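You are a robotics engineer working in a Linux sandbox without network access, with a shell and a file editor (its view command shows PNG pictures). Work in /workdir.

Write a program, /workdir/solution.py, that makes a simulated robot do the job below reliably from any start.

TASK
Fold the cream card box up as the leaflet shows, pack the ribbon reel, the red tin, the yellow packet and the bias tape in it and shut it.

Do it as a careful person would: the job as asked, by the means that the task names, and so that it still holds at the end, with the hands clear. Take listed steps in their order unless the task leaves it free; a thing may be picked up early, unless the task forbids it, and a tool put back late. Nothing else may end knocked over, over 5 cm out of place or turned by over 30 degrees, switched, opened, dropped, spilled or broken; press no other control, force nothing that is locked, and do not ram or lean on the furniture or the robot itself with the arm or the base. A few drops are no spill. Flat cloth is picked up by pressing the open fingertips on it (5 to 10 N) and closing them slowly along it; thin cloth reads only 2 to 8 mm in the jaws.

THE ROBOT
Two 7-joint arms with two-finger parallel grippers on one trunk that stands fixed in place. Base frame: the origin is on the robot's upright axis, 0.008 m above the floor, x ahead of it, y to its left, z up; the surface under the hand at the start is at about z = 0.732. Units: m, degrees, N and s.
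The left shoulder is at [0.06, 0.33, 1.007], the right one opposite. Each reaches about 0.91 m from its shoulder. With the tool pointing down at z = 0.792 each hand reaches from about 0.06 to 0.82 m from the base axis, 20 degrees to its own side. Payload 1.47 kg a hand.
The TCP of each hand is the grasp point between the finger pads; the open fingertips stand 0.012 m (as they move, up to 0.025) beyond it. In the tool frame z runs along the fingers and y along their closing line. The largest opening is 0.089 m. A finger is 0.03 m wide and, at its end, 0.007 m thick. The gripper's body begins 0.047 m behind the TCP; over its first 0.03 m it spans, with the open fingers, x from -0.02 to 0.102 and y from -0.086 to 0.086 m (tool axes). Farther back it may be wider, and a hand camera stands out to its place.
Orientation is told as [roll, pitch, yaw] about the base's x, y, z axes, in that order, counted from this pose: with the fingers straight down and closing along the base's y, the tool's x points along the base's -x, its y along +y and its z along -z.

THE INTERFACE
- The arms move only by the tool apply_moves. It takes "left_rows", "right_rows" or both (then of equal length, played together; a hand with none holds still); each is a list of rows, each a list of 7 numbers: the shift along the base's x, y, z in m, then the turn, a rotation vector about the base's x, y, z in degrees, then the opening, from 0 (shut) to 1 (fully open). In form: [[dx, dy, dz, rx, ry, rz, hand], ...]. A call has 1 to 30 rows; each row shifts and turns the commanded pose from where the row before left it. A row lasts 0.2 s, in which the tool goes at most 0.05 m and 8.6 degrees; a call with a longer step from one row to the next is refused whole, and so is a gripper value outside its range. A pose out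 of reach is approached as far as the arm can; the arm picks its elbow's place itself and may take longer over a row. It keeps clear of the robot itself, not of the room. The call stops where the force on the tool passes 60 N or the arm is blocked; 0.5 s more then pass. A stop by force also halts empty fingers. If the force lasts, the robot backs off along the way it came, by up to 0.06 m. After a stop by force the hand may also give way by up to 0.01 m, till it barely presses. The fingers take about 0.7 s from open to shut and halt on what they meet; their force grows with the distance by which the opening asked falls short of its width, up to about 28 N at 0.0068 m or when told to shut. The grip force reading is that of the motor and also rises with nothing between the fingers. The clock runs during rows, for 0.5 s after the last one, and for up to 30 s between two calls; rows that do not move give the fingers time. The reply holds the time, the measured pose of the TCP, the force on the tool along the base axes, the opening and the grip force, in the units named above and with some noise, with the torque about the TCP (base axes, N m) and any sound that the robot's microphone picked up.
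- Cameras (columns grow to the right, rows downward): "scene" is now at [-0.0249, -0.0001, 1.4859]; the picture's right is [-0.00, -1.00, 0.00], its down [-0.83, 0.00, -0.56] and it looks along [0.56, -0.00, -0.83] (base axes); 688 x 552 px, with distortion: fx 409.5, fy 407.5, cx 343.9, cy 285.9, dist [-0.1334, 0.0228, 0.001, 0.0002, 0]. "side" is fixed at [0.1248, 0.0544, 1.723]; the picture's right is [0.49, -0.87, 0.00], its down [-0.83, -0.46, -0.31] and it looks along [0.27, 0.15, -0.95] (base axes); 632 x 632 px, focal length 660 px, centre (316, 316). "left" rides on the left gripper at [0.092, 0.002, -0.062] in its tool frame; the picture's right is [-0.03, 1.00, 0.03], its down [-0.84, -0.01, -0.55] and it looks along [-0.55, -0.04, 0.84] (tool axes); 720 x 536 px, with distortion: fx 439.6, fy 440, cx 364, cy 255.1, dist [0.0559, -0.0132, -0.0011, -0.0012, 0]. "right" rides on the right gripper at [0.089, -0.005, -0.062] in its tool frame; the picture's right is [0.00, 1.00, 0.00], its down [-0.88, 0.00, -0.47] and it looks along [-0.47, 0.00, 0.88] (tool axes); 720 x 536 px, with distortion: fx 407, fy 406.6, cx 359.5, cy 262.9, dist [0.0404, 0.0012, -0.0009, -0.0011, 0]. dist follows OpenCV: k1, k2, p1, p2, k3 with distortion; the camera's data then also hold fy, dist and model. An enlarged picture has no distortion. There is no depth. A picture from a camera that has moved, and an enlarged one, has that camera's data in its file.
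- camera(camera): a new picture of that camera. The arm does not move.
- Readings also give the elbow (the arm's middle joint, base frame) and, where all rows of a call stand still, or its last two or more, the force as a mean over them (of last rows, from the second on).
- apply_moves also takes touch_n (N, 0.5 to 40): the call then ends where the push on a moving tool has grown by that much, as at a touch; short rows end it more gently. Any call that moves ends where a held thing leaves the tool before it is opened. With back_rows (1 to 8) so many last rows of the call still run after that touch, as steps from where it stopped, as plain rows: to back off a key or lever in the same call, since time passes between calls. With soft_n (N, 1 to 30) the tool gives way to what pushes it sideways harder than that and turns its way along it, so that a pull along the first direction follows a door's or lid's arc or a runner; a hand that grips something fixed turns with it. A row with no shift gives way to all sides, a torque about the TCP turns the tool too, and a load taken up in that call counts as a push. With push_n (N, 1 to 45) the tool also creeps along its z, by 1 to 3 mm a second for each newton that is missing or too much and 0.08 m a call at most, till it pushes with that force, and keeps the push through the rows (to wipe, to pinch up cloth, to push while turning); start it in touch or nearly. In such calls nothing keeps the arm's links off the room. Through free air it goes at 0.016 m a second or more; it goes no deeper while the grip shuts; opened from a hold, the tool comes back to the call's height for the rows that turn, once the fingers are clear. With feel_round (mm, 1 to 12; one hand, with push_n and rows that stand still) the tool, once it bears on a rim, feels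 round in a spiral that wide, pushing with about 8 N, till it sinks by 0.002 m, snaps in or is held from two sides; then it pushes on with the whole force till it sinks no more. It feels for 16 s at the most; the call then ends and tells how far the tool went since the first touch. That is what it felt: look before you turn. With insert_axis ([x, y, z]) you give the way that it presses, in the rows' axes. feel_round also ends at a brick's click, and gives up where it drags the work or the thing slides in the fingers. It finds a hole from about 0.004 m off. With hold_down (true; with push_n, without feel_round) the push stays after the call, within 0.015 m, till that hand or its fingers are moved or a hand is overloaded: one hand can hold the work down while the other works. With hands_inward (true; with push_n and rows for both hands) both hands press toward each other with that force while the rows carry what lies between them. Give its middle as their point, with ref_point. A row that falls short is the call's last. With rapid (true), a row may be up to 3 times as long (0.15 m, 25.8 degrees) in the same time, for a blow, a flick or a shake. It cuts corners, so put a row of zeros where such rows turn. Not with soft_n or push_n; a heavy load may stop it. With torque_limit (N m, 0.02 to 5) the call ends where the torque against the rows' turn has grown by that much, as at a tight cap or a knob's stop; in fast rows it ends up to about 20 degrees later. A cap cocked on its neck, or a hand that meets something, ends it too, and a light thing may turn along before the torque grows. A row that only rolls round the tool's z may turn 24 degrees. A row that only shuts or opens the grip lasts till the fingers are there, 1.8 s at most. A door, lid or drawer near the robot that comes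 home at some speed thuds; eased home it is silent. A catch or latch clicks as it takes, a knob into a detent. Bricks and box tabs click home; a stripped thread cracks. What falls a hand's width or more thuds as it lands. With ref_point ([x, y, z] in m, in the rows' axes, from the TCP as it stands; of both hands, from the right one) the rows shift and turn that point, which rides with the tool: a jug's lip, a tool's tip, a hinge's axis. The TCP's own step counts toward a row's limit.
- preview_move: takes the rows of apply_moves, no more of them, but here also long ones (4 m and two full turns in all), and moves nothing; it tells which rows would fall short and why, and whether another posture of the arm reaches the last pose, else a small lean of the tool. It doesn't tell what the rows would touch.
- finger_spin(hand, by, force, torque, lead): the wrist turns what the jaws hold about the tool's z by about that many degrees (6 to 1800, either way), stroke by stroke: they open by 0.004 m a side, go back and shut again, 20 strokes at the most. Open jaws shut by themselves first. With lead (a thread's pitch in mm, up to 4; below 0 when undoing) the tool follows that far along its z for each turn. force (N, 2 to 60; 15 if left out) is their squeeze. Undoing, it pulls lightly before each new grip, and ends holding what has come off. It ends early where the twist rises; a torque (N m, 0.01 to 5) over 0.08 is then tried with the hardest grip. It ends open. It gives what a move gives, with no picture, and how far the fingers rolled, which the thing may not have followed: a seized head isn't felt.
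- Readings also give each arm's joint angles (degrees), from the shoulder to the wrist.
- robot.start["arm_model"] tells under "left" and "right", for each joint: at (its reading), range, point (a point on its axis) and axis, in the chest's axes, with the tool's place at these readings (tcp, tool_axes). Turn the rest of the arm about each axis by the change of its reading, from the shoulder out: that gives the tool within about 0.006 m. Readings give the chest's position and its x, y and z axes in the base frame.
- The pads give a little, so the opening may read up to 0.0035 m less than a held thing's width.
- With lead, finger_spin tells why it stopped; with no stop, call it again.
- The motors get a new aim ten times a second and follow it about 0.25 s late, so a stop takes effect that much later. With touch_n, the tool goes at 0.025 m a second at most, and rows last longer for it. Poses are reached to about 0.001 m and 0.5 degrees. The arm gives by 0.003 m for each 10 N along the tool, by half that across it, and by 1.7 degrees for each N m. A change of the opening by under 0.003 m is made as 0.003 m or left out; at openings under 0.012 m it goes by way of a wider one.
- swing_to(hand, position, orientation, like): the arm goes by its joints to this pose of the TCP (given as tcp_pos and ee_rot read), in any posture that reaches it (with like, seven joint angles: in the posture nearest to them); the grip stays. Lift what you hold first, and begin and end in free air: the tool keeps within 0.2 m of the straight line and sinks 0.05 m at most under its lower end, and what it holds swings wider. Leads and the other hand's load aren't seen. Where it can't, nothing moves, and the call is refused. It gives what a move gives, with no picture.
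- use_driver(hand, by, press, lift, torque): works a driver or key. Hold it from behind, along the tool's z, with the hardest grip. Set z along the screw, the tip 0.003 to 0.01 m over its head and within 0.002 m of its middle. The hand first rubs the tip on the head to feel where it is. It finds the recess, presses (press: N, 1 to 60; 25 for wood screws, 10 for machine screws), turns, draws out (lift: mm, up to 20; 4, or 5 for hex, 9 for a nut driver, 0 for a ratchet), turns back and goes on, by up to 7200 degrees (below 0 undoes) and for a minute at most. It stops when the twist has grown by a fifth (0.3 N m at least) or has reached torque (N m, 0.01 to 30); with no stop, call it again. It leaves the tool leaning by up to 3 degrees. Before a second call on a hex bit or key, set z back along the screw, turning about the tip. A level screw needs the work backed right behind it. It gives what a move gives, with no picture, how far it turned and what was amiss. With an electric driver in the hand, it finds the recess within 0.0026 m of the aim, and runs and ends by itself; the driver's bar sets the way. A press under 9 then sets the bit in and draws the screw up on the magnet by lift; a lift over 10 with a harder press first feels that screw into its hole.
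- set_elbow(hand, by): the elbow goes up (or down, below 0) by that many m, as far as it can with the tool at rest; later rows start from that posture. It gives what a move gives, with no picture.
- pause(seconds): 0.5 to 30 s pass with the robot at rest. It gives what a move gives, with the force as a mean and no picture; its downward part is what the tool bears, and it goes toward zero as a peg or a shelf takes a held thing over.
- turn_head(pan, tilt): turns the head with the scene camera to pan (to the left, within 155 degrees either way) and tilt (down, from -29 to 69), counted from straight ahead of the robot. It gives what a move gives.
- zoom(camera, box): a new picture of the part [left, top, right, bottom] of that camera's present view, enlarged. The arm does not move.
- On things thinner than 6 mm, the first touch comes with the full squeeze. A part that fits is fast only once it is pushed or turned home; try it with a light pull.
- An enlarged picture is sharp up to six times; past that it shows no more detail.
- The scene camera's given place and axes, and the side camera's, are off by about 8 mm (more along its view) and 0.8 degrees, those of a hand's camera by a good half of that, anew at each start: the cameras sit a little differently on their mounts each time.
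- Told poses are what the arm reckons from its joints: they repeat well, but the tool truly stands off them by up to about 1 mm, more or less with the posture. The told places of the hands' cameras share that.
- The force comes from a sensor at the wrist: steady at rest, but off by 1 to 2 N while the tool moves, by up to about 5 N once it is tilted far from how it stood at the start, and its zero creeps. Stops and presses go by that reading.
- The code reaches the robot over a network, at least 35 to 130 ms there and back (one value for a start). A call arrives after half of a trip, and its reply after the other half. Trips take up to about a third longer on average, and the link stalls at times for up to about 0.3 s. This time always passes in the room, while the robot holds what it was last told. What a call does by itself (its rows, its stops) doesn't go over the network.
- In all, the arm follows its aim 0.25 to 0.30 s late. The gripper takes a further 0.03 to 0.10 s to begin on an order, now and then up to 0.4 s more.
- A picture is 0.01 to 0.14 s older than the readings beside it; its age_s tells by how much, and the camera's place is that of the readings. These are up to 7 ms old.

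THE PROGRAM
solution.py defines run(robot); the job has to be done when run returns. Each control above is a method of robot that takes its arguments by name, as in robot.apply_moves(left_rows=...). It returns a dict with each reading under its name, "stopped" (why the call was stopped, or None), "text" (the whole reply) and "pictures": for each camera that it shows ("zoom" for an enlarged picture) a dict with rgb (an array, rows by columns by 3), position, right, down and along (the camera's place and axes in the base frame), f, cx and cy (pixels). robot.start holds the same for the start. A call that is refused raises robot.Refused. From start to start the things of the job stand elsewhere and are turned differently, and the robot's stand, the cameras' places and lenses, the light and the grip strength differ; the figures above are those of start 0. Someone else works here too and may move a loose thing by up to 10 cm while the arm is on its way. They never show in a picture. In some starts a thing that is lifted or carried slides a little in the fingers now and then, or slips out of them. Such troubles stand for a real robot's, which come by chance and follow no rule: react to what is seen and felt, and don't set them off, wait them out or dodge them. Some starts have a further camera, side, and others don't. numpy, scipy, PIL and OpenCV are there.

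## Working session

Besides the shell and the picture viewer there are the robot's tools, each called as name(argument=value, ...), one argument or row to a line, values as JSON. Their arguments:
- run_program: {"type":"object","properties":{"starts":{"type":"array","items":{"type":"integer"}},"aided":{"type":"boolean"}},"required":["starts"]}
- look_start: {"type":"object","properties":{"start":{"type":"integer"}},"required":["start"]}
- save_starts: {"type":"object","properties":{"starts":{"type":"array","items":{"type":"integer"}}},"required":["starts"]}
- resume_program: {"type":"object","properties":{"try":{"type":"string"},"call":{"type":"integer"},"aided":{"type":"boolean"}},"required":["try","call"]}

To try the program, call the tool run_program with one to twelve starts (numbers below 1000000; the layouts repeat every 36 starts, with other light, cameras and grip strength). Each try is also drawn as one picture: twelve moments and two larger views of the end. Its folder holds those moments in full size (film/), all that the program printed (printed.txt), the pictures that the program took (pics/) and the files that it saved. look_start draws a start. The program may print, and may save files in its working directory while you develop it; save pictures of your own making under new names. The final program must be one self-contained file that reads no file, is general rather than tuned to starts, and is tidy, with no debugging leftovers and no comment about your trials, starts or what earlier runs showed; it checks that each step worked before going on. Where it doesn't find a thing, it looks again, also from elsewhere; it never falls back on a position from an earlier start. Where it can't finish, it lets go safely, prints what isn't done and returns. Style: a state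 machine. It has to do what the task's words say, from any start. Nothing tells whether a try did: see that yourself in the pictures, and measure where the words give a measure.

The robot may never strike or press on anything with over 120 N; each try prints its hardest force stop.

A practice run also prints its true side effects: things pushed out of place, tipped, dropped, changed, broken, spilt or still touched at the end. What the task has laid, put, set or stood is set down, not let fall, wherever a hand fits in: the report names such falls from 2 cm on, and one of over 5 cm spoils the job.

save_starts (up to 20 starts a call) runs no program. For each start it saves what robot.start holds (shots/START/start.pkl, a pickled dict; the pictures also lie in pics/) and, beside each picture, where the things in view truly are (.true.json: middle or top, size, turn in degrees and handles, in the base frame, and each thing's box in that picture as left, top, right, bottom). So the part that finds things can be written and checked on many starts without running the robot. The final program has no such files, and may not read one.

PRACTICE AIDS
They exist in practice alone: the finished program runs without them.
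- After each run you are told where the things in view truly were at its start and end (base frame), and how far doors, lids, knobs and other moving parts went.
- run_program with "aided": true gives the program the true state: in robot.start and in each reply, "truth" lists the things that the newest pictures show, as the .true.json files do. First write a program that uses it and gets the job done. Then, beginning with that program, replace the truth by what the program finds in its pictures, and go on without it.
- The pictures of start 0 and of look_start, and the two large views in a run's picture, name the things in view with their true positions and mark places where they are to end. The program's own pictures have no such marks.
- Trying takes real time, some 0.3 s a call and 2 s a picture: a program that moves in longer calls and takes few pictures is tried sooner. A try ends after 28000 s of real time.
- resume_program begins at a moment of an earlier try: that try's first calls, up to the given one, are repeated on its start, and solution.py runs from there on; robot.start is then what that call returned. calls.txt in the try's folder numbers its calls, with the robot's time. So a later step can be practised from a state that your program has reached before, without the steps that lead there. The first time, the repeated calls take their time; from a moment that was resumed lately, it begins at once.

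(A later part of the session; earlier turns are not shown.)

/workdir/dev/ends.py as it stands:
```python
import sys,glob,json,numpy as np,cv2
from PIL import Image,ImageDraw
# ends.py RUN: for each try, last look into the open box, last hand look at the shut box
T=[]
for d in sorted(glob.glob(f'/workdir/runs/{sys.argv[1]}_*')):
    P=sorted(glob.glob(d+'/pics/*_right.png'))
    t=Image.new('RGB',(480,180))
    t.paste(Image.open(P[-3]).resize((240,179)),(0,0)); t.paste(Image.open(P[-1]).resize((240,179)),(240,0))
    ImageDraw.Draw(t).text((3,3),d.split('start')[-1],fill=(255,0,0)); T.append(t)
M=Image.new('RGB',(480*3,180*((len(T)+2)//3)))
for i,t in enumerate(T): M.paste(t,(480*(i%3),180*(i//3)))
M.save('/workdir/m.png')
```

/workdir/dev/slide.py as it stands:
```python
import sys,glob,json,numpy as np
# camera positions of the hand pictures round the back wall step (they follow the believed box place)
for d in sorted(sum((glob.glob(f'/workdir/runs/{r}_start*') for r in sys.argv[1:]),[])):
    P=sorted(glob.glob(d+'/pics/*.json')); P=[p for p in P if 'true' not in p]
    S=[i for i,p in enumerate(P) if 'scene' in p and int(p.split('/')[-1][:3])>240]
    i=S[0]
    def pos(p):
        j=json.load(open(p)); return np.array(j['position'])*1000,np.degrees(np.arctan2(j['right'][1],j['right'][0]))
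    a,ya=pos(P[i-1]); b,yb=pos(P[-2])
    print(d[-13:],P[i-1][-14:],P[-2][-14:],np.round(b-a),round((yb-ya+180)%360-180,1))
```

View /workdir/m.png

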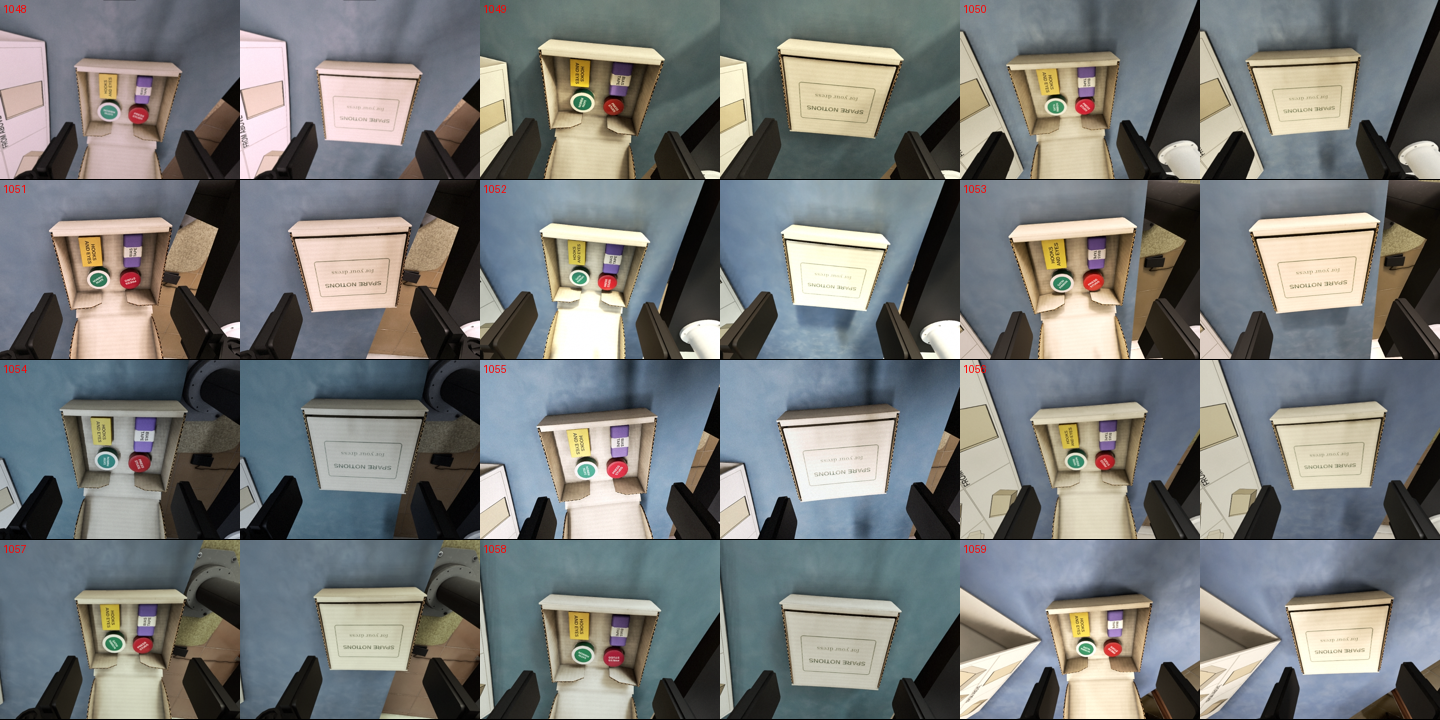

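run_program(
  starts=[1060,1061,1062,1063,1064,1065,1066,1067,1068,1069,1070,1071],
)

```text
start 1060: the program ran to its end; ended at 852 s after 404 calls; force stops 0; side effects: none; picture: runs/137_start1060/film.png
truly, at the start (base frame, m): cream card box middle [0.6, 0.146, 0.744], turned -1.0 degrees; ribbon reel middle [0.738, -0.099, 0.752], turned -32.0 degrees; cream card box inside top [0.6, 0.147, 0.745], turned -1.0 degrees; red tin middle [0.524, -0.112, 0.751], turned 117.0 degrees; yellow packet middle [0.632, -0.101, 0.75], turned -152.0 degrees; bias tape middle [0.817, -0.009, 0.752], turned -76.0 degrees; cream card box left back ear middle [0.489, 0.256, 0.744], turned to 0.0 degrees (shut 90.0, open 0.0); cream card box left side middle [0.487, 0.148, 0.744], turned to -0.0 degrees (shut 90.0, open 0.0); cream card box left lid wing middle [0.502, 0.363, 0.744], turned to 0.0 degrees (shut 90.0, open 0.0); cream card box back wall middle [0.602, 0.254, 0.744], turned to -0.0 degrees (shut 90.0, open 0.0); cream card box left front ear middle [0.484, 0.041, 0.744], turned to -0.0 degrees (shut 90.0, open 0.0); cream card box lid middle [0.605, 0.357, 0.744], turned to 0.0 degrees (shut 90.0, open 0.0); cream card box front wall middle [0.597, 0.037, 0.744], turned to -0.0 degrees (shut 90.0, open 0.0); cream card box wall top middle [0.597, 0.008, 0.744], turned to -0.0 degrees (shut 90.0, open 0.0); cream card box right back ear middle [0.715, 0.251, 0.744], turned to 0.0 degrees (shut 90.0, open 0.0); cream card box lid flap middle [0.607, 0.455, 0.744], turned to 0.0 degrees (shut 90.0, open 0.0)
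truly, at the end (base frame, m): cream card box middle [0.553, -0.063, 0.744], turned 4.0 degrees; ribbon reel middle [0.582, -0.028, 0.755], turned -27.0 degrees; cream card box inside top [0.553, -0.061, 0.745], turned 4.0 degrees; red tin middle [0.516, -0.027, 0.754], turned 107.0 degrees; yellow packet middle [0.595, -0.092, 0.753], turned -85.0 degrees; bias tape middle [0.518, -0.093, 0.755], turned -85.0 degrees
truly, parts that move: cream card box left back ear turns from 90 (shut) to 0 (open) degrees: 0 at the start, -38.7 to 172 on the way, 89.4 at the end; cream card box left side turns from 90 (shut) to 0 (open) degrees: -0 at the start, -0.3 to 149.4 on the way, 89.8 at the end; cream card box left lid wing turns from 90 (shut) to 0 (open) degrees: 0 at the start, 0 to 153 on the way, 90.6 at the end; cream card box back wall turns from 90 (shut) to 0 (open) degrees: -0 at the start, -0.2 to 90.5 on the way, 87.1 at the end; cream card box left front ear turns from 90 (shut) to 0 (open) degrees: -0 at the start, -38.7 to 171 on the way, 89.6 at the end; cream card box lid turns from 90 (shut) to 0 (open) degrees: 0 at the start, 0 to 93.5 on the way, 93.5 at the end; cream card box front wall turns from 90 (shut) to 0 (open) degrees: -0 at the start, -0 to 90.6 on the way, 89.5 at the end; cream card box wall top turns from 90 (shut) to 0 (open) degrees: -0 at the start, -0.1 to 88.1 on the way, 84.8 at the end
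The box is folded, packed and shut.

start 1061: the program ran to its end; ended at 746 s after 362 calls; force stops 0; side effects: none; picture: runs/137_start1061/film.png
truly, at the start (base frame, m): cream card box middle [0.554, 0.186, 0.734], turned -35.0 degrees; ribbon reel middle [0.333, -0.005, 0.742], turned -14.0 degrees; cream card box inside top [0.555, 0.188, 0.735], turned -35.0 degrees; red tin middle [0.5, -0.202, 0.742], turned -4.0 degrees; yellow packet middle [0.421, -0.118, 0.74], turned 154.0 degrees; bias tape middle [0.569, -0.137, 0.741], turned -57.0 degrees; cream card box left front ear middle [0.4, 0.163, 0.734], turned to -0.0 degrees (shut 90.0, open 0.0); cream card box left side middle [0.461, 0.251, 0.734], turned to -0.0 degrees (shut 90.0, open 0.0); cream card box front wall middle [0.492, 0.098, 0.734], turned to -0.0 degrees (shut 90.0, open 0.0); cream card box wall top middle [0.475, 0.073, 0.734], turned to -0.0 degrees (shut 90.0, open 0.0); cream card box inner wall middle [0.458, 0.049, 0.734], turned to -0.0 degrees (shut 90.0, open 0.0); cream card box left back ear middle [0.523, 0.339, 0.734], turned to 0.0 degrees (shut 90.0, open 0.0); cream card box back wall middle [0.616, 0.275, 0.734], turned to -0.0 degrees (shut 90.0, open 0.0); cream card box right front ear middle [0.585, 0.033, 0.734], turned to -0.0 degrees (shut 90.0, open 0.0); cream card box right side middle [0.647, 0.121, 0.734], turned to -0.0 degrees (shut 90.0, open 0.0); cream card box left lid wing middle [0.593, 0.421, 0.734], turned to 0.0 degrees (shut 90.0, open 0.0)
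truly, at the end (base frame, m): cream card box middle [0.451, 0.007, 0.734], turned -10.0 degrees; ribbon reel middle [0.489, 0.033, 0.745], turned -85.0 degrees; cream card box inside top [0.451, 0.009, 0.735], turned -10.0 degrees; red tin middle [0.423, 0.049, 0.745], turned -28.0 degrees; yellow packet middle [0.482, -0.031, 0.743], turned 80.0 degrees; bias tape middle [0.407, -0.013, 0.744], turned -100.0 degrees
truly, parts that move: cream card box left front ear turns from 90 (shut) to 0 (open) degrees: -0 at the start, -33.1 to 171 on the way, 89.6 at the end; cream card box left side turns from 90 (shut) to 0 (open) degrees: -0 at the start, -0 to 148 on the way, 89.4 at the end; cream card box front wall turns from 90 (shut) to 0 (open) degrees: -0 at the start, -0 to 90.6 on the way, 89.5 at the end; cream card box wall top turns from 90 (shut) to 0 (open) degrees: -0 at the start, -0 to 83.3 on the way, 80.1 at the end; cream card box inner wall turns from 90 (shut) to 0 (open) degrees: -0 at the start, -0 to 124.7 on the way, 99 at the end; cream card box left back ear turns from 90 (shut) to 0 (open) degrees: 0 at the start, -33.1 to 172 on the way, 89.4 at the end; cream card box back wall turns from 90 (shut) to 0 (open) degrees: -0 at the start, -0.2 to 90.6 on the way, 87.2 at the end; cream card box right front ear turns from 90 (shut) to 0 (open) degrees: -0 at the start, -31.4 to 172 on the way, 89.6 at the end
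The box is folded, packed and shut.

start 1062: the program ran to its end; ended at 889 s after 409 calls; force stops 0; side effects: none; picture: runs/137_start1062/film.png
truly, at the start (base frame, m): cream card box middle [0.6, 0.151, 0.742], turned -55.0 degrees; ribbon reel middle [0.377, -0.12, 0.751], turned 32.0 degrees; cream card box inside top [0.602, 0.152, 0.744], turned -55.0 degrees; red tin middle [0.389, -0.033, 0.75], turned 97.0 degrees; yellow packet middle [0.511, -0.064, 0.749], turned 126.0 degrees; bias tape middle [0.501, -0.171, 0.75], turned -145.0 degrees; cream card box left front ear middle [0.447, 0.181, 0.742], turned to -0.0 degrees (shut 90.0, open 0.0); cream card box left side middle [0.535, 0.243, 0.742], turned to -0.0 degrees (shut 90.0, open 0.0); cream card box front wall middle [0.512, 0.088, 0.742], turned to -0.0 degrees (shut 90.0, open 0.0); cream card box wall top middle [0.488, 0.071, 0.742], turned to -0.0 degrees (shut 90.0, open 0.0); cream card box inner wall middle [0.464, 0.054, 0.742], turned to -0.0 degrees (shut 90.0, open 0.0); cream card box right front ear middle [0.578, -0.003, 0.742], turned to -0.0 degrees (shut 90.0, open 0.0); cream card box left back ear middle [0.622, 0.305, 0.742], turned to 0.0 degrees (shut 90.0, open 0.0); cream card box back wall middle [0.688, 0.214, 0.742], turned to -0.0 degrees (shut 90.0, open 0.0); cream card box right side middle [0.666, 0.059, 0.742], turned to -0.0 degrees (shut 90.0, open 0.0)
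truly, at the end (base frame, m): cream card box middle [0.535, -0.041, 0.742], turned 5.0 degrees; ribbon reel middle [0.563, -0.006, 0.754], turned 6.0 degrees; cream card box inside top [0.535, -0.039, 0.744], turned 5.0 degrees; red tin middle [0.497, -0.004, 0.753], turned 77.0 degrees; yellow packet middle [0.575, -0.067, 0.752], turned 95.0 degrees; bias tape middle [0.498, -0.071, 0.753], turned -85.0 degrees
truly, parts that move: cream card box left front ear turns from 90 (shut) to 0 (open) degrees: -0 at the start, -27.9 to 172 on the way, 89.6 at the end; cream card box left side turns from 90 (shut) to 0 (open) degrees: -0 at the start, -0 to 146.8 on the way, 89.4 at the end; cream card box front wall turns from 90 (shut) to 0 (open) degrees: -0 at the start, -0 to 90.7 on the way, 89.5 at the end; cream card box wall top turns from 90 (shut) to 0 (open) degrees: -0 at the start, -0 to 88 on the way, 85.4 at the end; cream card box inner wall turns from 90 (shut) to 0 (open) degrees: -0 at the start, -0 to 115 on the way, 93.8 at the end; cream card box right front ear turns from 90 (shut) to 0 (open) degrees: -0 at the start, -36.3 to 171.9 on the way, 89.6 at the end; cream card box left back ear turns from 90 (shut) to 0 (open) degrees: 0 at the start, -27.9 to 171.2 on the way, 93.5 at the end; cream card box back wall turns from 90 (shut) to 0 (open) degrees: -0 at the start, -0.1 to 90.6 on the way, 87.7 at the end
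Setback in packing the items: the red tin is not in the fingers.
The box is folded, packed and shut.

start 1063: the program ran to its end; ended at 710 s after 345 calls; force stops 0; side effects: none; picture: runs/137_start1063/film.png
truly, at the start (base frame, m): cream card box middle [0.439, 0.161, 0.742], turned 6.0 degrees; ribbon reel middle [0.43, -0.151, 0.751], turned 91.0 degrees; cream card box inside top [0.439, 0.163, 0.744], turned 6.0 degrees; red tin middle [0.376, -0.062, 0.75], turned -77.0 degrees; yellow packet middle [0.511, -0.095, 0.75], turned -133.0 degrees; bias tape middle [0.622, -0.059, 0.75], turned -65.0 degrees; cream card box inner wall middle [0.457, -0.005, 0.742], turned to -0.0 degrees (shut 90.0, open 0.0); cream card box back wall middle [0.428, 0.269, 0.742], turned to -0.0 degrees (shut 90.0, open 0.0); cream card box right back ear middle [0.541, 0.28, 0.742], turned to 0.0 degrees (shut 90.0, open 0.0); cream card box wall top middle [0.454, 0.024, 0.742], turned to -0.0 degrees (shut 90.0, open 0.0); cream card box right side middle [0.552, 0.173, 0.742], turned to -0.0 degrees (shut 90.0, open 0.0); cream card box left back ear middle [0.316, 0.257, 0.742], turned to 0.0 degrees (shut 90.0, open 0.0); cream card box left side middle [0.327, 0.15, 0.742], turned to -0.0 degrees (shut 90.0, open 0.0); cream card box lid middle [0.418, 0.371, 0.742], turned to 0.0 degrees (shut 90.0, open 0.0); cream card box front wall middle [0.451, 0.053, 0.742], turned to -0.0 degrees (shut 90.0, open 0.0); cream card box right lid wing middle [0.519, 0.385, 0.742], turned to 0.0 degrees (shut 90.0, open 0.0)
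truly, at the end (base frame, m): cream card box middle [0.463, 0.052, 0.742], turned 15.0 degrees; ribbon reel middle [0.482, 0.089, 0.754], turned 77.0 degrees; cream card box inside top [0.463, 0.053, 0.744], turned 15.0 degrees; red tin middle [0.417, 0.079, 0.753], turned -106.0 degrees; yellow packet middle [0.506, 0.032, 0.753], turned 106.0 degrees; bias tape middle [0.431, 0.017, 0.753], turned -75.0 degrees; cream card box left back ear middle [0.387, 0.113, 0.769], turned to 89.5 degrees (shut 90.0, open 0.0)
truly, parts that move: cream card box inner wall turns from 90 (shut) to 0 (open) degrees: -0 at the start, -0 to 129.7 on the way, 95.9 at the end; cream card box back wall turns from 90 (shut) to 0 (open) degrees: -0 at the start, -0.1 to 90.5 on the way, 87.2 at the end; cream card box right back ear turns from 90 (shut) to 0 (open) degrees: 0 at the start, -36.3 to 171.3 on the way, 89.4 at the end; cream card box wall top turns from 90 (shut) to 0 (open) degrees: -0 at the start, -0 to 86.7 on the way, 83.3 at the end; cream card box right side turns from 90 (shut) to 0 (open) degrees: -0 at the start, -0 to 148.9 on the way, 89.9 at the end; cream card box left back ear turns from 90 (shut) to 0 (open) degrees: 0 at the start, -46.3 to 172 on the way, 89.5 at the end; cream card box left side turns from 90 (shut) to 0 (open) degrees: -0 at the start, -0 to 151.3 on the way, 89.5 at the end; cream card box lid turns from 90 (shut) to 0 (open) degrees: 0 at the start, 0 to 93.2 on the way, 93.2 at the end
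The box is folded, packed and shut.

start 1064: the program ran to its end; ended at 747 s after 366 calls; force stops 0; side effects: none; picture: runs/137_start1064/film.png
truly, at the start (base frame, m): cream card box middle [0.55, 0.173, 0.745], turned -7.0 degrees; ribbon reel middle [0.604, -0.174, 0.753], turned 110.0 degrees; cream card box inside top [0.55, 0.174, 0.746], turned -7.0 degrees; red tin middle [0.394, 0.034, 0.753], turned 7.0 degrees; yellow packet middle [0.524, -0.072, 0.752], turned -93.0 degrees; bias tape middle [0.42, -0.171, 0.752], turned -68.0 degrees; cream card box left side middle [0.438, 0.186, 0.745], turned to -0.0 degrees (shut 90.0, open 0.0); cream card box inner wall middle [0.53, 0.006, 0.745], turned to -0.0 degrees (shut 90.0, open 0.0); cream card box left front ear middle [0.425, 0.079, 0.745], turned to -0.0 degrees (shut 90.0, open 0.0); cream card box left back ear middle [0.451, 0.293, 0.745], turned to 0.0 degrees (shut 90.0, open 0.0); cream card box wall top middle [0.534, 0.035, 0.745], turned to -0.0 degrees (shut 90.0, open 0.0); cream card box front wall middle [0.537, 0.065, 0.745], turned to -0.0 degrees (shut 90.0, open 0.0); cream card box back wall middle [0.563, 0.28, 0.745], turned to -0.0 degrees (shut 90.0, open 0.0); cream card box left lid wing middle [0.474, 0.398, 0.745], turned to 0.0 degrees (shut 90.0, open 0.0); cream card box right side middle [0.662, 0.159, 0.745], turned to -0.0 degrees (shut 90.0, open 0.0); cream card box lid middle [0.575, 0.382, 0.745], turned to 0.0 degrees (shut 90.0, open 0.0)
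truly, at the end (base frame, m): cream card box middle [0.445, 0.042, 0.745], turned 4.0 degrees; ribbon reel middle [0.475, 0.077, 0.756], turned 100.0 degrees; cream card box inside top [0.445, 0.044, 0.746], turned 4.0 degrees; red tin middle [0.408, 0.078, 0.756], turned -4.0 degrees; yellow packet middle [0.484, 0.013, 0.755], turned -86.0 degrees; bias tape middle [0.407, 0.013, 0.755], turned -86.0 degrees; cream card box left back ear middle [0.382, 0.116, 0.772], turned to 89.5 degrees (shut 90.0, open 0.0)
truly, parts that move: cream card box left side turns from 90 (shut) to 0 (open) degrees: -0 at the start, -0 to 147 on the way, 89.4 at the end; cream card box inner wall turns from 90 (shut) to 0 (open) degrees: -0 at the start, -0.1 to 126.4 on the way, 93.2 at the end; cream card box left front ear turns from 90 (shut) to 0 (open) degrees: -0 at the start, -28.6 to 172 on the way, 89.6 at the end; cream card box left back ear turns from 90 (shut) to 0 (open) degrees: 0 at the start, -28.6 to 171.1 on the way, 89.5 at the end; cream card box wall top turns from 90 (shut) to 0 (open) degrees: -0 at the start, -0.1 to 89.4 on the way, 86 at the end; cream card box front wall turns from 90 (shut) to 0 (open) degrees: -0 at the start, -0 to 90.6 on the way, 89.5 at the end; cream card box back wall turns from 90 (shut) to 0 (open) degrees: -0 at the start, -0.1 to 90.5 on the way, 87.1 at the end; cream card box left lid wing turns from 90 (shut) to 0 (open) degrees: 0 at the start, 0 to 159 on the way, 94 at the end
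The box is folded, packed and shut.

start 1065: the program ran to its end; ended at 766 s after 367 calls; force stops 0; side effects: none; picture: runs/137_start1065/film.png
truly, at the start (base frame, m): cream card box middle [0.576, 0.167, 0.738], turned 8.0 degrees; ribbon reel middle [0.377, -0.109, 0.746], turned -82.0 degrees; cream card box inside top [0.576, 0.168, 0.74], turned 8.0 degrees; red tin middle [0.591, -0.174, 0.745], turned -18.0 degrees; yellow packet middle [0.375, 0.031, 0.744], turned -92.0 degrees; bias tape middle [0.446, -0.031, 0.746], turned 94.0 degrees; cream card box left side middle [0.464, 0.152, 0.738], turned to -0.0 degrees (shut 90.0, open 0.0); cream card box left back ear middle [0.45, 0.258, 0.738], turned to 0.0 degrees (shut 90.0, open 0.0); cream card box left front ear middle [0.478, 0.045, 0.738], turned to -0.0 degrees (shut 90.0, open 0.0); cream card box back wall middle [0.562, 0.274, 0.738], turned to -0.0 degrees (shut 90.0, open 0.0); cream card box front wall middle [0.591, 0.059, 0.738], turned to -0.0 degrees (shut 90.0, open 0.0); cream card box wall top middle [0.595, 0.03, 0.738], turned to -0.0 degrees (shut 90.0, open 0.0); cream card box inner wall middle [0.598, 0.0, 0.738], turned to -0.0 degrees (shut 90.0, open 0.0); cream card box left lid wing middle [0.446, 0.366, 0.738], turned to 0.0 degrees (shut 90.0, open 0.0); cream card box lid middle [0.548, 0.376, 0.738], turned to -0.0 degrees (shut 90.0, open 0.0); cream card box right side middle [0.688, 0.182, 0.738], turned to -0.0 degrees (shut 90.0, open 0.0)
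truly, at the end (base frame, m): cream card box middle [0.512, -0.018, 0.738], turned 4.0 degrees; ribbon reel middle [0.543, 0.018, 0.749], turned -152.0 degrees; cream card box inside top [0.511, -0.016, 0.74], turned 4.0 degrees; red tin middle [0.475, 0.019, 0.748], turned -28.0 degrees; yellow packet middle [0.551, -0.047, 0.747], turned -86.0 degrees; bias tape middle [0.476, -0.048, 0.749], turned 94.0 degrees
truly, parts that move: cream card box left side turns from 90 (shut) to 0 (open) degrees: -0 at the start, -0 to 147.5 on the way, 90 at the end; cream card box left back ear turns from 90 (shut) to 0 (open) degrees: 0 at the start, -30.7 to 172 on the way, 89.4 at the end; cream card box left front ear turns from 90 (shut) to 0 (open) degrees: -0 at the start, -30.8 to 171.1 on the way, 89.6 at the end; cream card box back wall turns from 90 (shut) to 0 (open) degrees: -0 at the start, -0.1 to 90.5 on the way, 87 at the end; cream card box front wall turns from 90 (shut) to 0 (open) degrees: -0 at the start, -0 to 90.6 on the way, 89.5 at the end; cream card box wall top turns from 90 (shut) to 0 (open) degrees: -0 at the start, -0.1 to 85.7 on the way, 83.5 at the end; cream card box inner wall turns from 90 (shut) to 0 (open) degrees: -0 at the start, -0.1 to 132.7 on the way, 95.7 at the end; cream card box left lid wing turns from 90 (shut) to 0 (open) degrees: 0 at the start, 0 to 156.9 on the way, 92.6 at the end
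The box is folded, packed and shut.

start 1066: the program ran to its end; ended at 684 s after 324 calls; force stops 0; side effects: none; picture: runs/137_start1066/film.png
truly, at the start (base frame, m): cream card box middle [0.445, 0.124, 0.734], turned -7.0 degrees; ribbon reel middle [0.332, -0.173, 0.742], turned -69.0 degrees; cream card box inside top [0.445, 0.126, 0.736], turned -7.0 degrees; red tin middle [0.593, -0.119, 0.741], turned 35.0 degrees; yellow packet middle [0.392, -0.145, 0.741], turned -53.0 degrees; bias tape middle [0.491, -0.148, 0.741], turned -74.0 degrees; cream card box front wall middle [0.432, 0.016, 0.734], turned to -0.0 degrees (shut 90.0, open 0.0); cream card box wall top middle [0.429, -0.013, 0.734], turned to -0.0 degrees (shut 90.0, open 0.0); cream card box right side middle [0.557, 0.111, 0.734], turned to -0.0 degrees (shut 90.0, open 0.0); cream card box right front ear middle [0.545, 0.004, 0.734], turned to -0.0 degrees (shut 90.0, open 0.0); cream card box left side middle [0.332, 0.137, 0.734], turned to -0.0 degrees (shut 90.0, open 0.0); cream card box inner wall middle [0.426, -0.043, 0.734], turned to -0.0 degrees (shut 90.0, open 0.0); cream card box back wall middle [0.457, 0.231, 0.734], turned to -0.0 degrees (shut 90.0, open 0.0); cream card box left front ear middle [0.32, 0.03, 0.734], turned to -0.0 degrees (shut 90.0, open 0.0); cream card box right back ear middle [0.569, 0.218, 0.734], turned to 0.0 degrees (shut 90.0, open 0.0); cream card box left back ear middle [0.345, 0.244, 0.734], turned to 0.0 degrees (shut 90.0, open 0.0)
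truly, at the end (base frame, m): cream card box middle [0.446, 0.04, 0.734], turned 6.0 degrees; ribbon reel middle [0.473, 0.075, 0.745], turned -139.0 degrees; cream card box inside top [0.446, 0.042, 0.736], turned 6.0 degrees; red tin middle [0.406, 0.076, 0.744], turned 26.0 degrees; yellow packet middle [0.485, 0.014, 0.744], turned -84.0 degrees; bias tape middle [0.409, 0.009, 0.744], turned -85.0 degrees
truly, parts that move: cream card box front wall turns from 90 (shut) to 0 (open) degrees: -0 at the start, -0 to 90.6 on the way, 89.5 at the end; cream card box wall top turns from 90 (shut) to 0 (open) degrees: -0 at the start, -0 to 86.6 on the way, 83.6 at the end; cream card box right side turns from 90 (shut) to 0 (open) degrees: -0 at the start, -0 to 148.7 on the way, 89.3 at the end; cream card box right front ear turns from 90 (shut) to 0 (open) degrees: -0 at the start, -35.5 to 171.9 on the way, 89.6 at the end; cream card box left side turns from 90 (shut) to 0 (open) degrees: -0 at the start, -0 to 146.8 on the way, 89.3 at the end; cream card box inner wall turns from 90 (shut) to 0 (open) degrees: -0 at the start, -0 to 124.8 on the way, 95.6 at the end; cream card box back wall turns from 90 (shut) to 0 (open) degrees: -0 at the start, -0.1 to 90.5 on the way, 87.1 at the end; cream card box left front ear turns from 90 (shut) to 0 (open) degrees: -0 at the start, -27.9 to 172 on the way, 89.6 at the end
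The box is folded, packed and shut.

start 1067: the program ran to its end; ended at 759 s after 356 calls; force stops 0; side effects: none; picture: runs/137_start1067/film.png
truly, at the start (base frame, m): cream card box middle [0.485, 0.16, 0.75], turned -13.0 degrees; ribbon reel middle [0.304, -0.022, 0.758], turned 5.0 degrees; cream card box inside top [0.485, 0.162, 0.752], turned -13.0 degrees; red tin middle [0.402, -0.086, 0.758], turned -107.0 degrees; yellow packet middle [0.536, -0.078, 0.757], turned 168.0 degrees; bias tape middle [0.442, -0.169, 0.758], turned 171.0 degrees; cream card box left front ear middle [0.35, 0.081, 0.75], turned to -0.0 degrees (shut 90.0, open 0.0); cream card box left side middle [0.375, 0.186, 0.75], turned to -0.0 degrees (shut 90.0, open 0.0); cream card box front wall middle [0.46, 0.055, 0.75], turned to -0.0 degrees (shut 90.0, open 0.0); cream card box wall top middle [0.453, 0.026, 0.75], turned to -0.0 degrees (shut 90.0, open 0.0); cream card box inner wall middle [0.446, -0.003, 0.75], turned to -0.0 degrees (shut 90.0, open 0.0); cream card box left back ear middle [0.4, 0.291, 0.75], turned to 0.0 degrees (shut 90.0, open 0.0); cream card box back wall middle [0.51, 0.265, 0.75], turned to -0.0 degrees (shut 90.0, open 0.0); cream card box right front ear middle [0.57, 0.029, 0.75], turned to -0.0 degrees (shut 90.0, open 0.0); cream card box right side middle [0.595, 0.134, 0.75], turned to -0.0 degrees (shut 90.0, open 0.0); cream card box right back ear middle [0.62, 0.239, 0.75], turned to 0.0 degrees (shut 90.0, open 0.0)
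truly, at the end (base frame, m): cream card box middle [0.504, 0.036, 0.75], turned 20.0 degrees; ribbon reel middle [0.523, 0.076, 0.761], turned -20.0 degrees; cream card box inside top [0.504, 0.038, 0.752], turned 20.0 degrees; red tin middle [0.457, 0.058, 0.761], turned -72.0 degrees; yellow packet middle [0.547, 0.018, 0.76], turned 111.0 degrees; bias tape middle [0.475, -0.004, 0.761], turned 110.0 degrees
truly, parts that move: cream card box left front ear turns from 90 (shut) to 0 (open) degrees: -0 at the start, -33.8 to 172 on the way, 89.6 at the end; cream card box left side turns from 90 (shut) to 0 (open) degrees: -0 at the start, -0 to 148.2 on the way, 89.4 at the end; cream card box front wall turns from 90 (shut) to 0 (open) degrees: -0 at the start, -0 to 90.7 on the way, 89.5 at the end; cream card box wall top turns from 90 (shut) to 0 (open) degrees: -0 at the start, -0 to 86.9 on the way, 84.2 at the end; cream card box inner wall turns from 90 (shut) to 0 (open) degrees: -0 at the start, -0 to 122.2 on the way, 95 at the end; cream card box left back ear turns from 90 (shut) to 0 (open) degrees: 0 at the start, -33.7 to 171.9 on the way, 89.6 at the end; cream card box back wall turns from 90 (shut) to 0 (open) degrees: -0 at the start, -0.2 to 90.6 on the way, 87.2 at the end; cream card box right front ear turns from 90 (shut) to 0 (open) degrees: -0 at the start, -35.8 to 172 on the way, 89.6 at the end
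The box is folded, packed and shut.

start 1068: the program ran to its end; ended at 732 s after 352 calls; force stops 0; side effects: none; picture: runs/137_start1068/film.png
truly, at the start (base frame, m): cream card box middle [0.599, 0.17, 0.746], turned 14.0 degrees; ribbon reel middle [0.69, -0.125, 0.754], turned -166.0 degrees; cream card box inside top [0.598, 0.171, 0.747], turned 14.0 degrees; red tin middle [0.441, -0.14, 0.753], turned 10.0 degrees; yellow packet middle [0.577, -0.081, 0.752], turned -14.0 degrees; bias tape middle [0.555, -0.148, 0.753], turned -104.0 degrees; cream card box left side middle [0.489, 0.142, 0.746], turned to -0.0 degrees (shut 90.0, open 0.0); cream card box left back ear middle [0.463, 0.246, 0.746], turned to 0.0 degrees (shut 90.0, open 0.0); cream card box left front ear middle [0.516, 0.037, 0.746], turned to -0.0 degrees (shut 90.0, open 0.0); cream card box back wall middle [0.572, 0.275, 0.746], turned to -0.0 degrees (shut 90.0, open 0.0); cream card box left lid wing middle [0.446, 0.352, 0.746], turned to 0.0 degrees (shut 90.0, open 0.0); cream card box front wall middle [0.626, 0.065, 0.746], turned to -0.0 degrees (shut 90.0, open 0.0); cream card box lid middle [0.546, 0.374, 0.746], turned to -0.0 degrees (shut 90.0, open 0.0); cream card box wall top middle [0.633, 0.036, 0.746], turned to -0.0 degrees (shut 90.0, open 0.0); cream card box inner wall middle [0.641, 0.008, 0.746], turned to -0.0 degrees (shut 90.0, open 0.0); cream card box right side middle [0.708, 0.198, 0.746], turned to -0.0 degrees (shut 90.0, open 0.0)
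truly, at the end (base frame, m): cream card box middle [0.476, 0.007, 0.746], turned 0.0 degrees; ribbon reel middle [0.511, 0.039, 0.757], turned 180.0 degrees; cream card box inside top [0.476, 0.009, 0.747], turned 0.0 degrees; yellow packet middle [0.513, -0.025, 0.755], turned -90.0 degrees; bias tape middle [0.439, -0.019, 0.756], turned -90.0 degrees
truly, parts that move: cream card box left side turns from 90 (shut) to 0 (open) degrees: -0 at the start, -0.1 to 146.7 on the way, 89.4 at the end; cream card box left back ear turns from 90 (shut) to 0 (open) degrees: 0 at the start, -27.9 to 172 on the way, 89.4 at the end; cream card box left front ear turns from 90 (shut) to 0 (open) degrees: -0 at the start, -27.9 to 170.8 on the way, 89.6 at the end; cream card box back wall turns from 90 (shut) to 0 (open) degrees: -0 at the start, -0.1 to 90.5 on the way, 87.1 at the end; cream card box left lid wing turns from 90 (shut) to 0 (open) degrees: 0 at the start, 0 to 150.8 on the way, 89.4 at the end; cream card box front wall turns from 90 (shut) to 0 (open) degrees: -0 at the start, -0 to 90.7 on the way, 89.5 at the end; cream card box lid turns from 90 (shut) to 0 (open) degrees: -0 at the start, -0 to 93.2 on the way, 93.2 at the end; cream card box wall top turns from 90 (shut) to 0 (open) degrees: -0 at the start, -0.1 to 88.8 on the way, 85.5 at the end
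The box is folded, packed and shut.

start 1069: the program ran to its end; ended at 788 s after 385 calls; force stops 0; side effects: none; picture: runs/137_start1069/film.png
truly, at the start (base frame, m): cream card box middle [0.482, 0.165, 0.732], turned 35.0 degrees; ribbon reel middle [0.433, -0.058, 0.74], turned -30.0 degrees; cream card box inside top [0.481, 0.167, 0.733], turned 35.0 degrees; red tin middle [0.654, -0.01, 0.74], turned 158.0 degrees; yellow packet middle [0.646, -0.14, 0.739], turned -105.0 degrees; bias tape middle [0.549, -0.07, 0.74], turned -50.0 degrees; cream card box back wall middle [0.419, 0.253, 0.732], turned to -0.0 degrees (shut 90.0, open 0.0); cream card box right side middle [0.574, 0.231, 0.732], turned to -0.0 degrees (shut 90.0, open 0.0); cream card box right back ear middle [0.512, 0.318, 0.732], turned to 0.0 degrees (shut 90.0, open 0.0); cream card box front wall middle [0.545, 0.077, 0.732], turned to -0.0 degrees (shut 90.0, open 0.0); cream card box left side middle [0.39, 0.1, 0.732], turned to -0.0 degrees (shut 90.0, open 0.0); cream card box right front ear middle [0.636, 0.143, 0.732], turned to -0.0 degrees (shut 90.0, open 0.0); cream card box left back ear middle [0.328, 0.187, 0.732], turned to 0.0 degrees (shut 90.0, open 0.0); cream card box lid middle [0.36, 0.337, 0.732], turned to -0.0 degrees (shut 90.0, open 0.0); cream card box wall top middle [0.562, 0.052, 0.732], turned to -0.0 degrees (shut 90.0, open 0.0); cream card box right lid wing middle [0.441, 0.399, 0.732], turned to 0.0 degrees (shut 90.0, open 0.0)
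truly, at the end (base frame, m): cream card box middle [0.482, 0.014, 0.732], turned 5.0 degrees; ribbon reel middle [0.509, 0.049, 0.743], turned -54.0 degrees; cream card box inside top [0.482, 0.015, 0.733], turned 5.0 degrees; red tin middle [0.443, 0.048, 0.743], turned 134.0 degrees; yellow packet middle [0.522, -0.013, 0.742], turned -84.0 degrees; bias tape middle [0.446, -0.017, 0.743], turned -84.0 degrees
truly, parts that move: cream card box back wall turns from 90 (shut) to 0 (open) degrees: -0 at the start, -0.1 to 90.5 on the way, 87.1 at the end; cream card box right side turns from 90 (shut) to 0 (open) degrees: -0 at the start, -0 to 148.9 on the way, 90.3 at the end; cream card box right back ear turns from 90 (shut) to 0 (open) degrees: 0 at the start, -36.3 to 171.9 on the way, 89.5 at the end; cream card box front wall turns from 90 (shut) to 0 (open) degrees: -0 at the start, -0 to 90.6 on the way, 89.5 at the end; cream card box left side turns from 90 (shut) to 0 (open) degrees: -0 at the start, -0 to 148.4 on the way, 90.3 at the end; cream card box right front ear turns from 90 (shut) to 0 (open) degrees: -0 at the start, -36.3 to 172 on the way, 89.6 at the end; cream card box left back ear turns from 90 (shut) to 0 (open) degrees: 0 at the start, -34.5 to 170.6 on the way, 89.5 at the end; cream card box lid turns from 90 (shut) to 0 (open) degrees: -0 at the start, -0 to 93.6 on the way, 93.6 at the end
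The box is folded, packed and shut.

start 1070: the program ran to its end; ended at 761 s after 360 calls; force stops 0; side effects: none; picture: runs/137_start1070/film.png
truly, at the start (base frame, m): cream card box middle [0.54, 0.165, 0.741], turned -4.0 degrees; ribbon reel middle [0.541, -0.118, 0.75], turned 85.0 degrees; cream card box inside top [0.54, 0.166, 0.742], turned -4.0 degrees; red tin middle [0.773, -0.149, 0.749], turned 110.0 degrees; yellow packet middle [0.65, -0.126, 0.749], turned -8.0 degrees; bias tape middle [0.649, -0.03, 0.749], turned -177.0 degrees; cream card box left side middle [0.427, 0.173, 0.741], turned to -0.0 degrees (shut 90.0, open 0.0); cream card box left back ear middle [0.435, 0.28, 0.741], turned to 0.0 degrees (shut 90.0, open 0.0); cream card box left front ear middle [0.419, 0.065, 0.741], turned to -0.0 degrees (shut 90.0, open 0.0); cream card box back wall middle [0.548, 0.273, 0.741], turned to -0.0 degrees (shut 90.0, open 0.0); cream card box front wall middle [0.532, 0.057, 0.741], turned to -0.0 degrees (shut 90.0, open 0.0); cream card box wall top middle [0.53, 0.027, 0.741], turned to -0.0 degrees (shut 90.0, open 0.0); cream card box left lid wing middle [0.453, 0.386, 0.741], turned to 0.0 degrees (shut 90.0, open 0.0); cream card box inner wall middle [0.528, -0.002, 0.741], turned to -0.0 degrees (shut 90.0, open 0.0); cream card box right side middle [0.653, 0.157, 0.741], turned to -0.0 degrees (shut 90.0, open 0.0); cream card box lid middle [0.555, 0.375, 0.741], turned to 0.0 degrees (shut 90.0, open 0.0)
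truly, at the end (base frame, m): cream card box middle [0.493, 0.023, 0.741], turned 9.0 degrees; ribbon reel middle [0.519, 0.058, 0.753], turned 64.0 degrees; cream card box inside top [0.493, 0.025, 0.742], turned 9.0 degrees; red tin middle [0.452, 0.054, 0.752], turned 104.0 degrees; yellow packet middle [0.536, -0.003, 0.752], turned -81.0 degrees; bias tape middle [0.458, -0.009, 0.752], turned 99.0 degrees
truly, parts that move: cream card box left side turns from 90 (shut) to 0 (open) degrees: -0 at the start, -0 to 146.3 on the way, 89.5 at the end; cream card box left back ear turns from 90 (shut) to 0 (open) degrees: 0 at the start, -27.9 to 172 on the way, 89.4 at the end; cream card box left front ear turns from 90 (shut) to 0 (open) degrees: -0 at the start, -27.9 to 172 on the way, 89.6 at the end; cream card box back wall turns from 90 (shut) to 0 (open) degrees: -0 at the start, -0.1 to 90.5 on the way, 87 at the end; cream card box front wall turns from 90 (shut) to 0 (open) degrees: -0 at the start, -0 to 90.7 on the way, 89.5 at the end; cream card box wall top turns from 90 (shut) to 0 (open) degrees: -0 at the start, -0.1 to 86.8 on the way, 83 at the end; cream card box left lid wing turns from 90 (shut) to 0 (open) degrees: 0 at the start, 0 to 153.3 on the way, 90.4 at the end; cream card box inner wall turns from 90 (shut) to 0 (open) degrees: -0 at the start, -0.1 to 129 on the way, 96.2 at the end
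The box is folded, packed and shut.

start 1071: the program ran to its end; ended at 831 s after 392 calls; force stops 0; side effects: none; picture: runs/137_start1071/film.png
truly, at the start (base frame, m): cream card box middle [0.526, 0.139, 0.747], turned -79.0 degrees; ribbon reel middle [0.297, -0.032, 0.756], turned -136.0 degrees; cream card box inside top [0.527, 0.139, 0.749], turned -79.0 degrees; red tin middle [0.526, -0.181, 0.755], turned 161.0 degrees; yellow packet middle [0.474, -0.099, 0.755], turned -106.0 degrees; bias tape middle [0.375, -0.055, 0.755], turned -168.0 degrees; cream card box left front ear middle [0.398, 0.229, 0.747], turned to -0.0 degrees (shut 90.0, open 0.0); cream card box front wall middle [0.42, 0.118, 0.747], turned to -0.0 degrees (shut 90.0, open 0.0); cream card box wall top middle [0.39, 0.112, 0.747], turned to -0.0 degrees (shut 90.0, open 0.0); cream card box left side middle [0.504, 0.25, 0.747], turned to -0.0 degrees (shut 90.0, open 0.0); cream card box inner wall middle [0.361, 0.106, 0.747], turned to -0.0 degrees (shut 90.0, open 0.0); cream card box right front ear middle [0.442, 0.007, 0.747], turned to -0.0 degrees (shut 90.0, open 0.0); cream card box left back ear middle [0.609, 0.27, 0.747], turned to 0.0 degrees (shut 90.0, open 0.0); cream card box back wall middle [0.632, 0.16, 0.747], turned to -0.0 degrees (shut 90.0, open 0.0); cream card box right side middle [0.548, 0.028, 0.747], turned to -0.0 degrees (shut 90.0, open 0.0); cream card box right back ear middle [0.653, 0.049, 0.747], turned to 0.0 degrees (shut 90.0, open 0.0)
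truly, at the end (base frame, m): cream card box middle [0.49, 0.0, 0.747], turned 11.0 degrees; ribbon reel middle [0.514, 0.037, 0.759], turned -170.0 degrees; cream card box inside top [0.489, 0.001, 0.749], turned 11.0 degrees; red tin middle [0.447, 0.032, 0.758], turned 157.0 degrees; yellow packet middle [0.532, -0.024, 0.758], turned -79.0 degrees; bias tape middle [0.457, -0.033, 0.758], turned 101.0 degrees
truly, parts that move: cream card box left front ear turns from 90 (shut) to 0 (open) degrees: -0 at the start, -44.5 to 172 on the way, 89.6 at the end; cream card box front wall turns from 90 (shut) to 0 (open) degrees: -0 at the start, -0 to 90.6 on the way, 89.5 at the end; cream card box wall top turns from 90 (shut) to 0 (open) degrees: -0 at the start, -0 to 86.9 on the way, 84.2 at the end; cream card box left side turns from 90 (shut) to 0 (open) degrees: -0 at the start, -0.2 to 150.8 on the way, 89.7 at the end; cream card box inner wall turns from 90 (shut) to 0 (open) degrees: -0 at the start, -0 to 114.7 on the way, 95 at the end; cream card box right front ear turns from 90 (shut) to 0 (open) degrees: -0 at the start, -30.8 to 172 on the way, 89.6 at the end; cream card box left back ear turns from 90 (shut) to 0 (open) degrees: 0 at the start, -44.4 to 170.9 on the way, 89.4 at the end; cream card box back wall turns from 90 (shut) to 0 (open) degrees: -0 at the start, -0.1 to 90.5 on the way, 87.1 at the end
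The box is folded, packed and shut.
```

```bash
cd /workdir && md5sum solution.py && python3 dev/ends.py 137; python3 dev/slide.py 137; cat dev/setb.py | head -50
```

```text
88b636cdd8f666ab15e3608ac494ca92  solution.py
137_start1060 297_right.json 430_right.json [6. 2. 0.] -0.0
137_start1061 293_right.json 386_right.json [-0. -0.  0.] -0.1
137_start1062 316_right.json 434_right.json [5. 4. 2.] 0.2
137_start1063 273_right.json 367_right.json [1. 0. 1.] 0.3
137_start1064 297_right.json 389_right.json [ 3.  2. -1.] -0.0
137_start1065 301_right.json 393_right.json [1. 2. 0.] -0.0
137_start1066 254_right.json 346_right.json [3. 3. 0.] 0.2
137_start1067 286_right.json 379_right.json [ 2.  1. -2.] 0.3
137_start1068 282_right.json 377_right.json [ 5.  2. -1.] 0.3
137_start1069 314_right.json 409_right.json [1. 2. 0.] 0.4
137_start1070 276_right.json 384_right.json [1. 1. 1.] -0.8
137_start1071 305_right.json 417_right.json [2. 3. 0.] 0.5
import sys,glob
from PIL import Image,ImageDraw
# setb.py run...: pictures round the last recovery overview
T=[]
for r in sys.argv[1:]:
    P=sorted(glob.glob(f'/workdir/runs/{r}/pics/*.png')); S=[i for i,p in enumerate(P) if 'scene' in p]; i=S[-1]
    t=Image.new('RGB',(1200,224))
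    for k,j in enumerate((S[-2],i-1,i,i+2)):
        im=Image.open(P[j]); im=im.crop((200,150,560,419)) if 'scene' in P[j] else im
        im=im.resize((300,224)); ImageDraw.Draw(im).text((3,3),r[-4:]+' '+P[j][-13:],fill=(255,0,0)); t.paste(im,(300*k,0))
    T.append(t)
M=Image.new('RGB',(1200,224*len(T)))
for i,t in enumerate(T): M.paste(t,(0,224*i))
M.save('/workdir/m.png')
```

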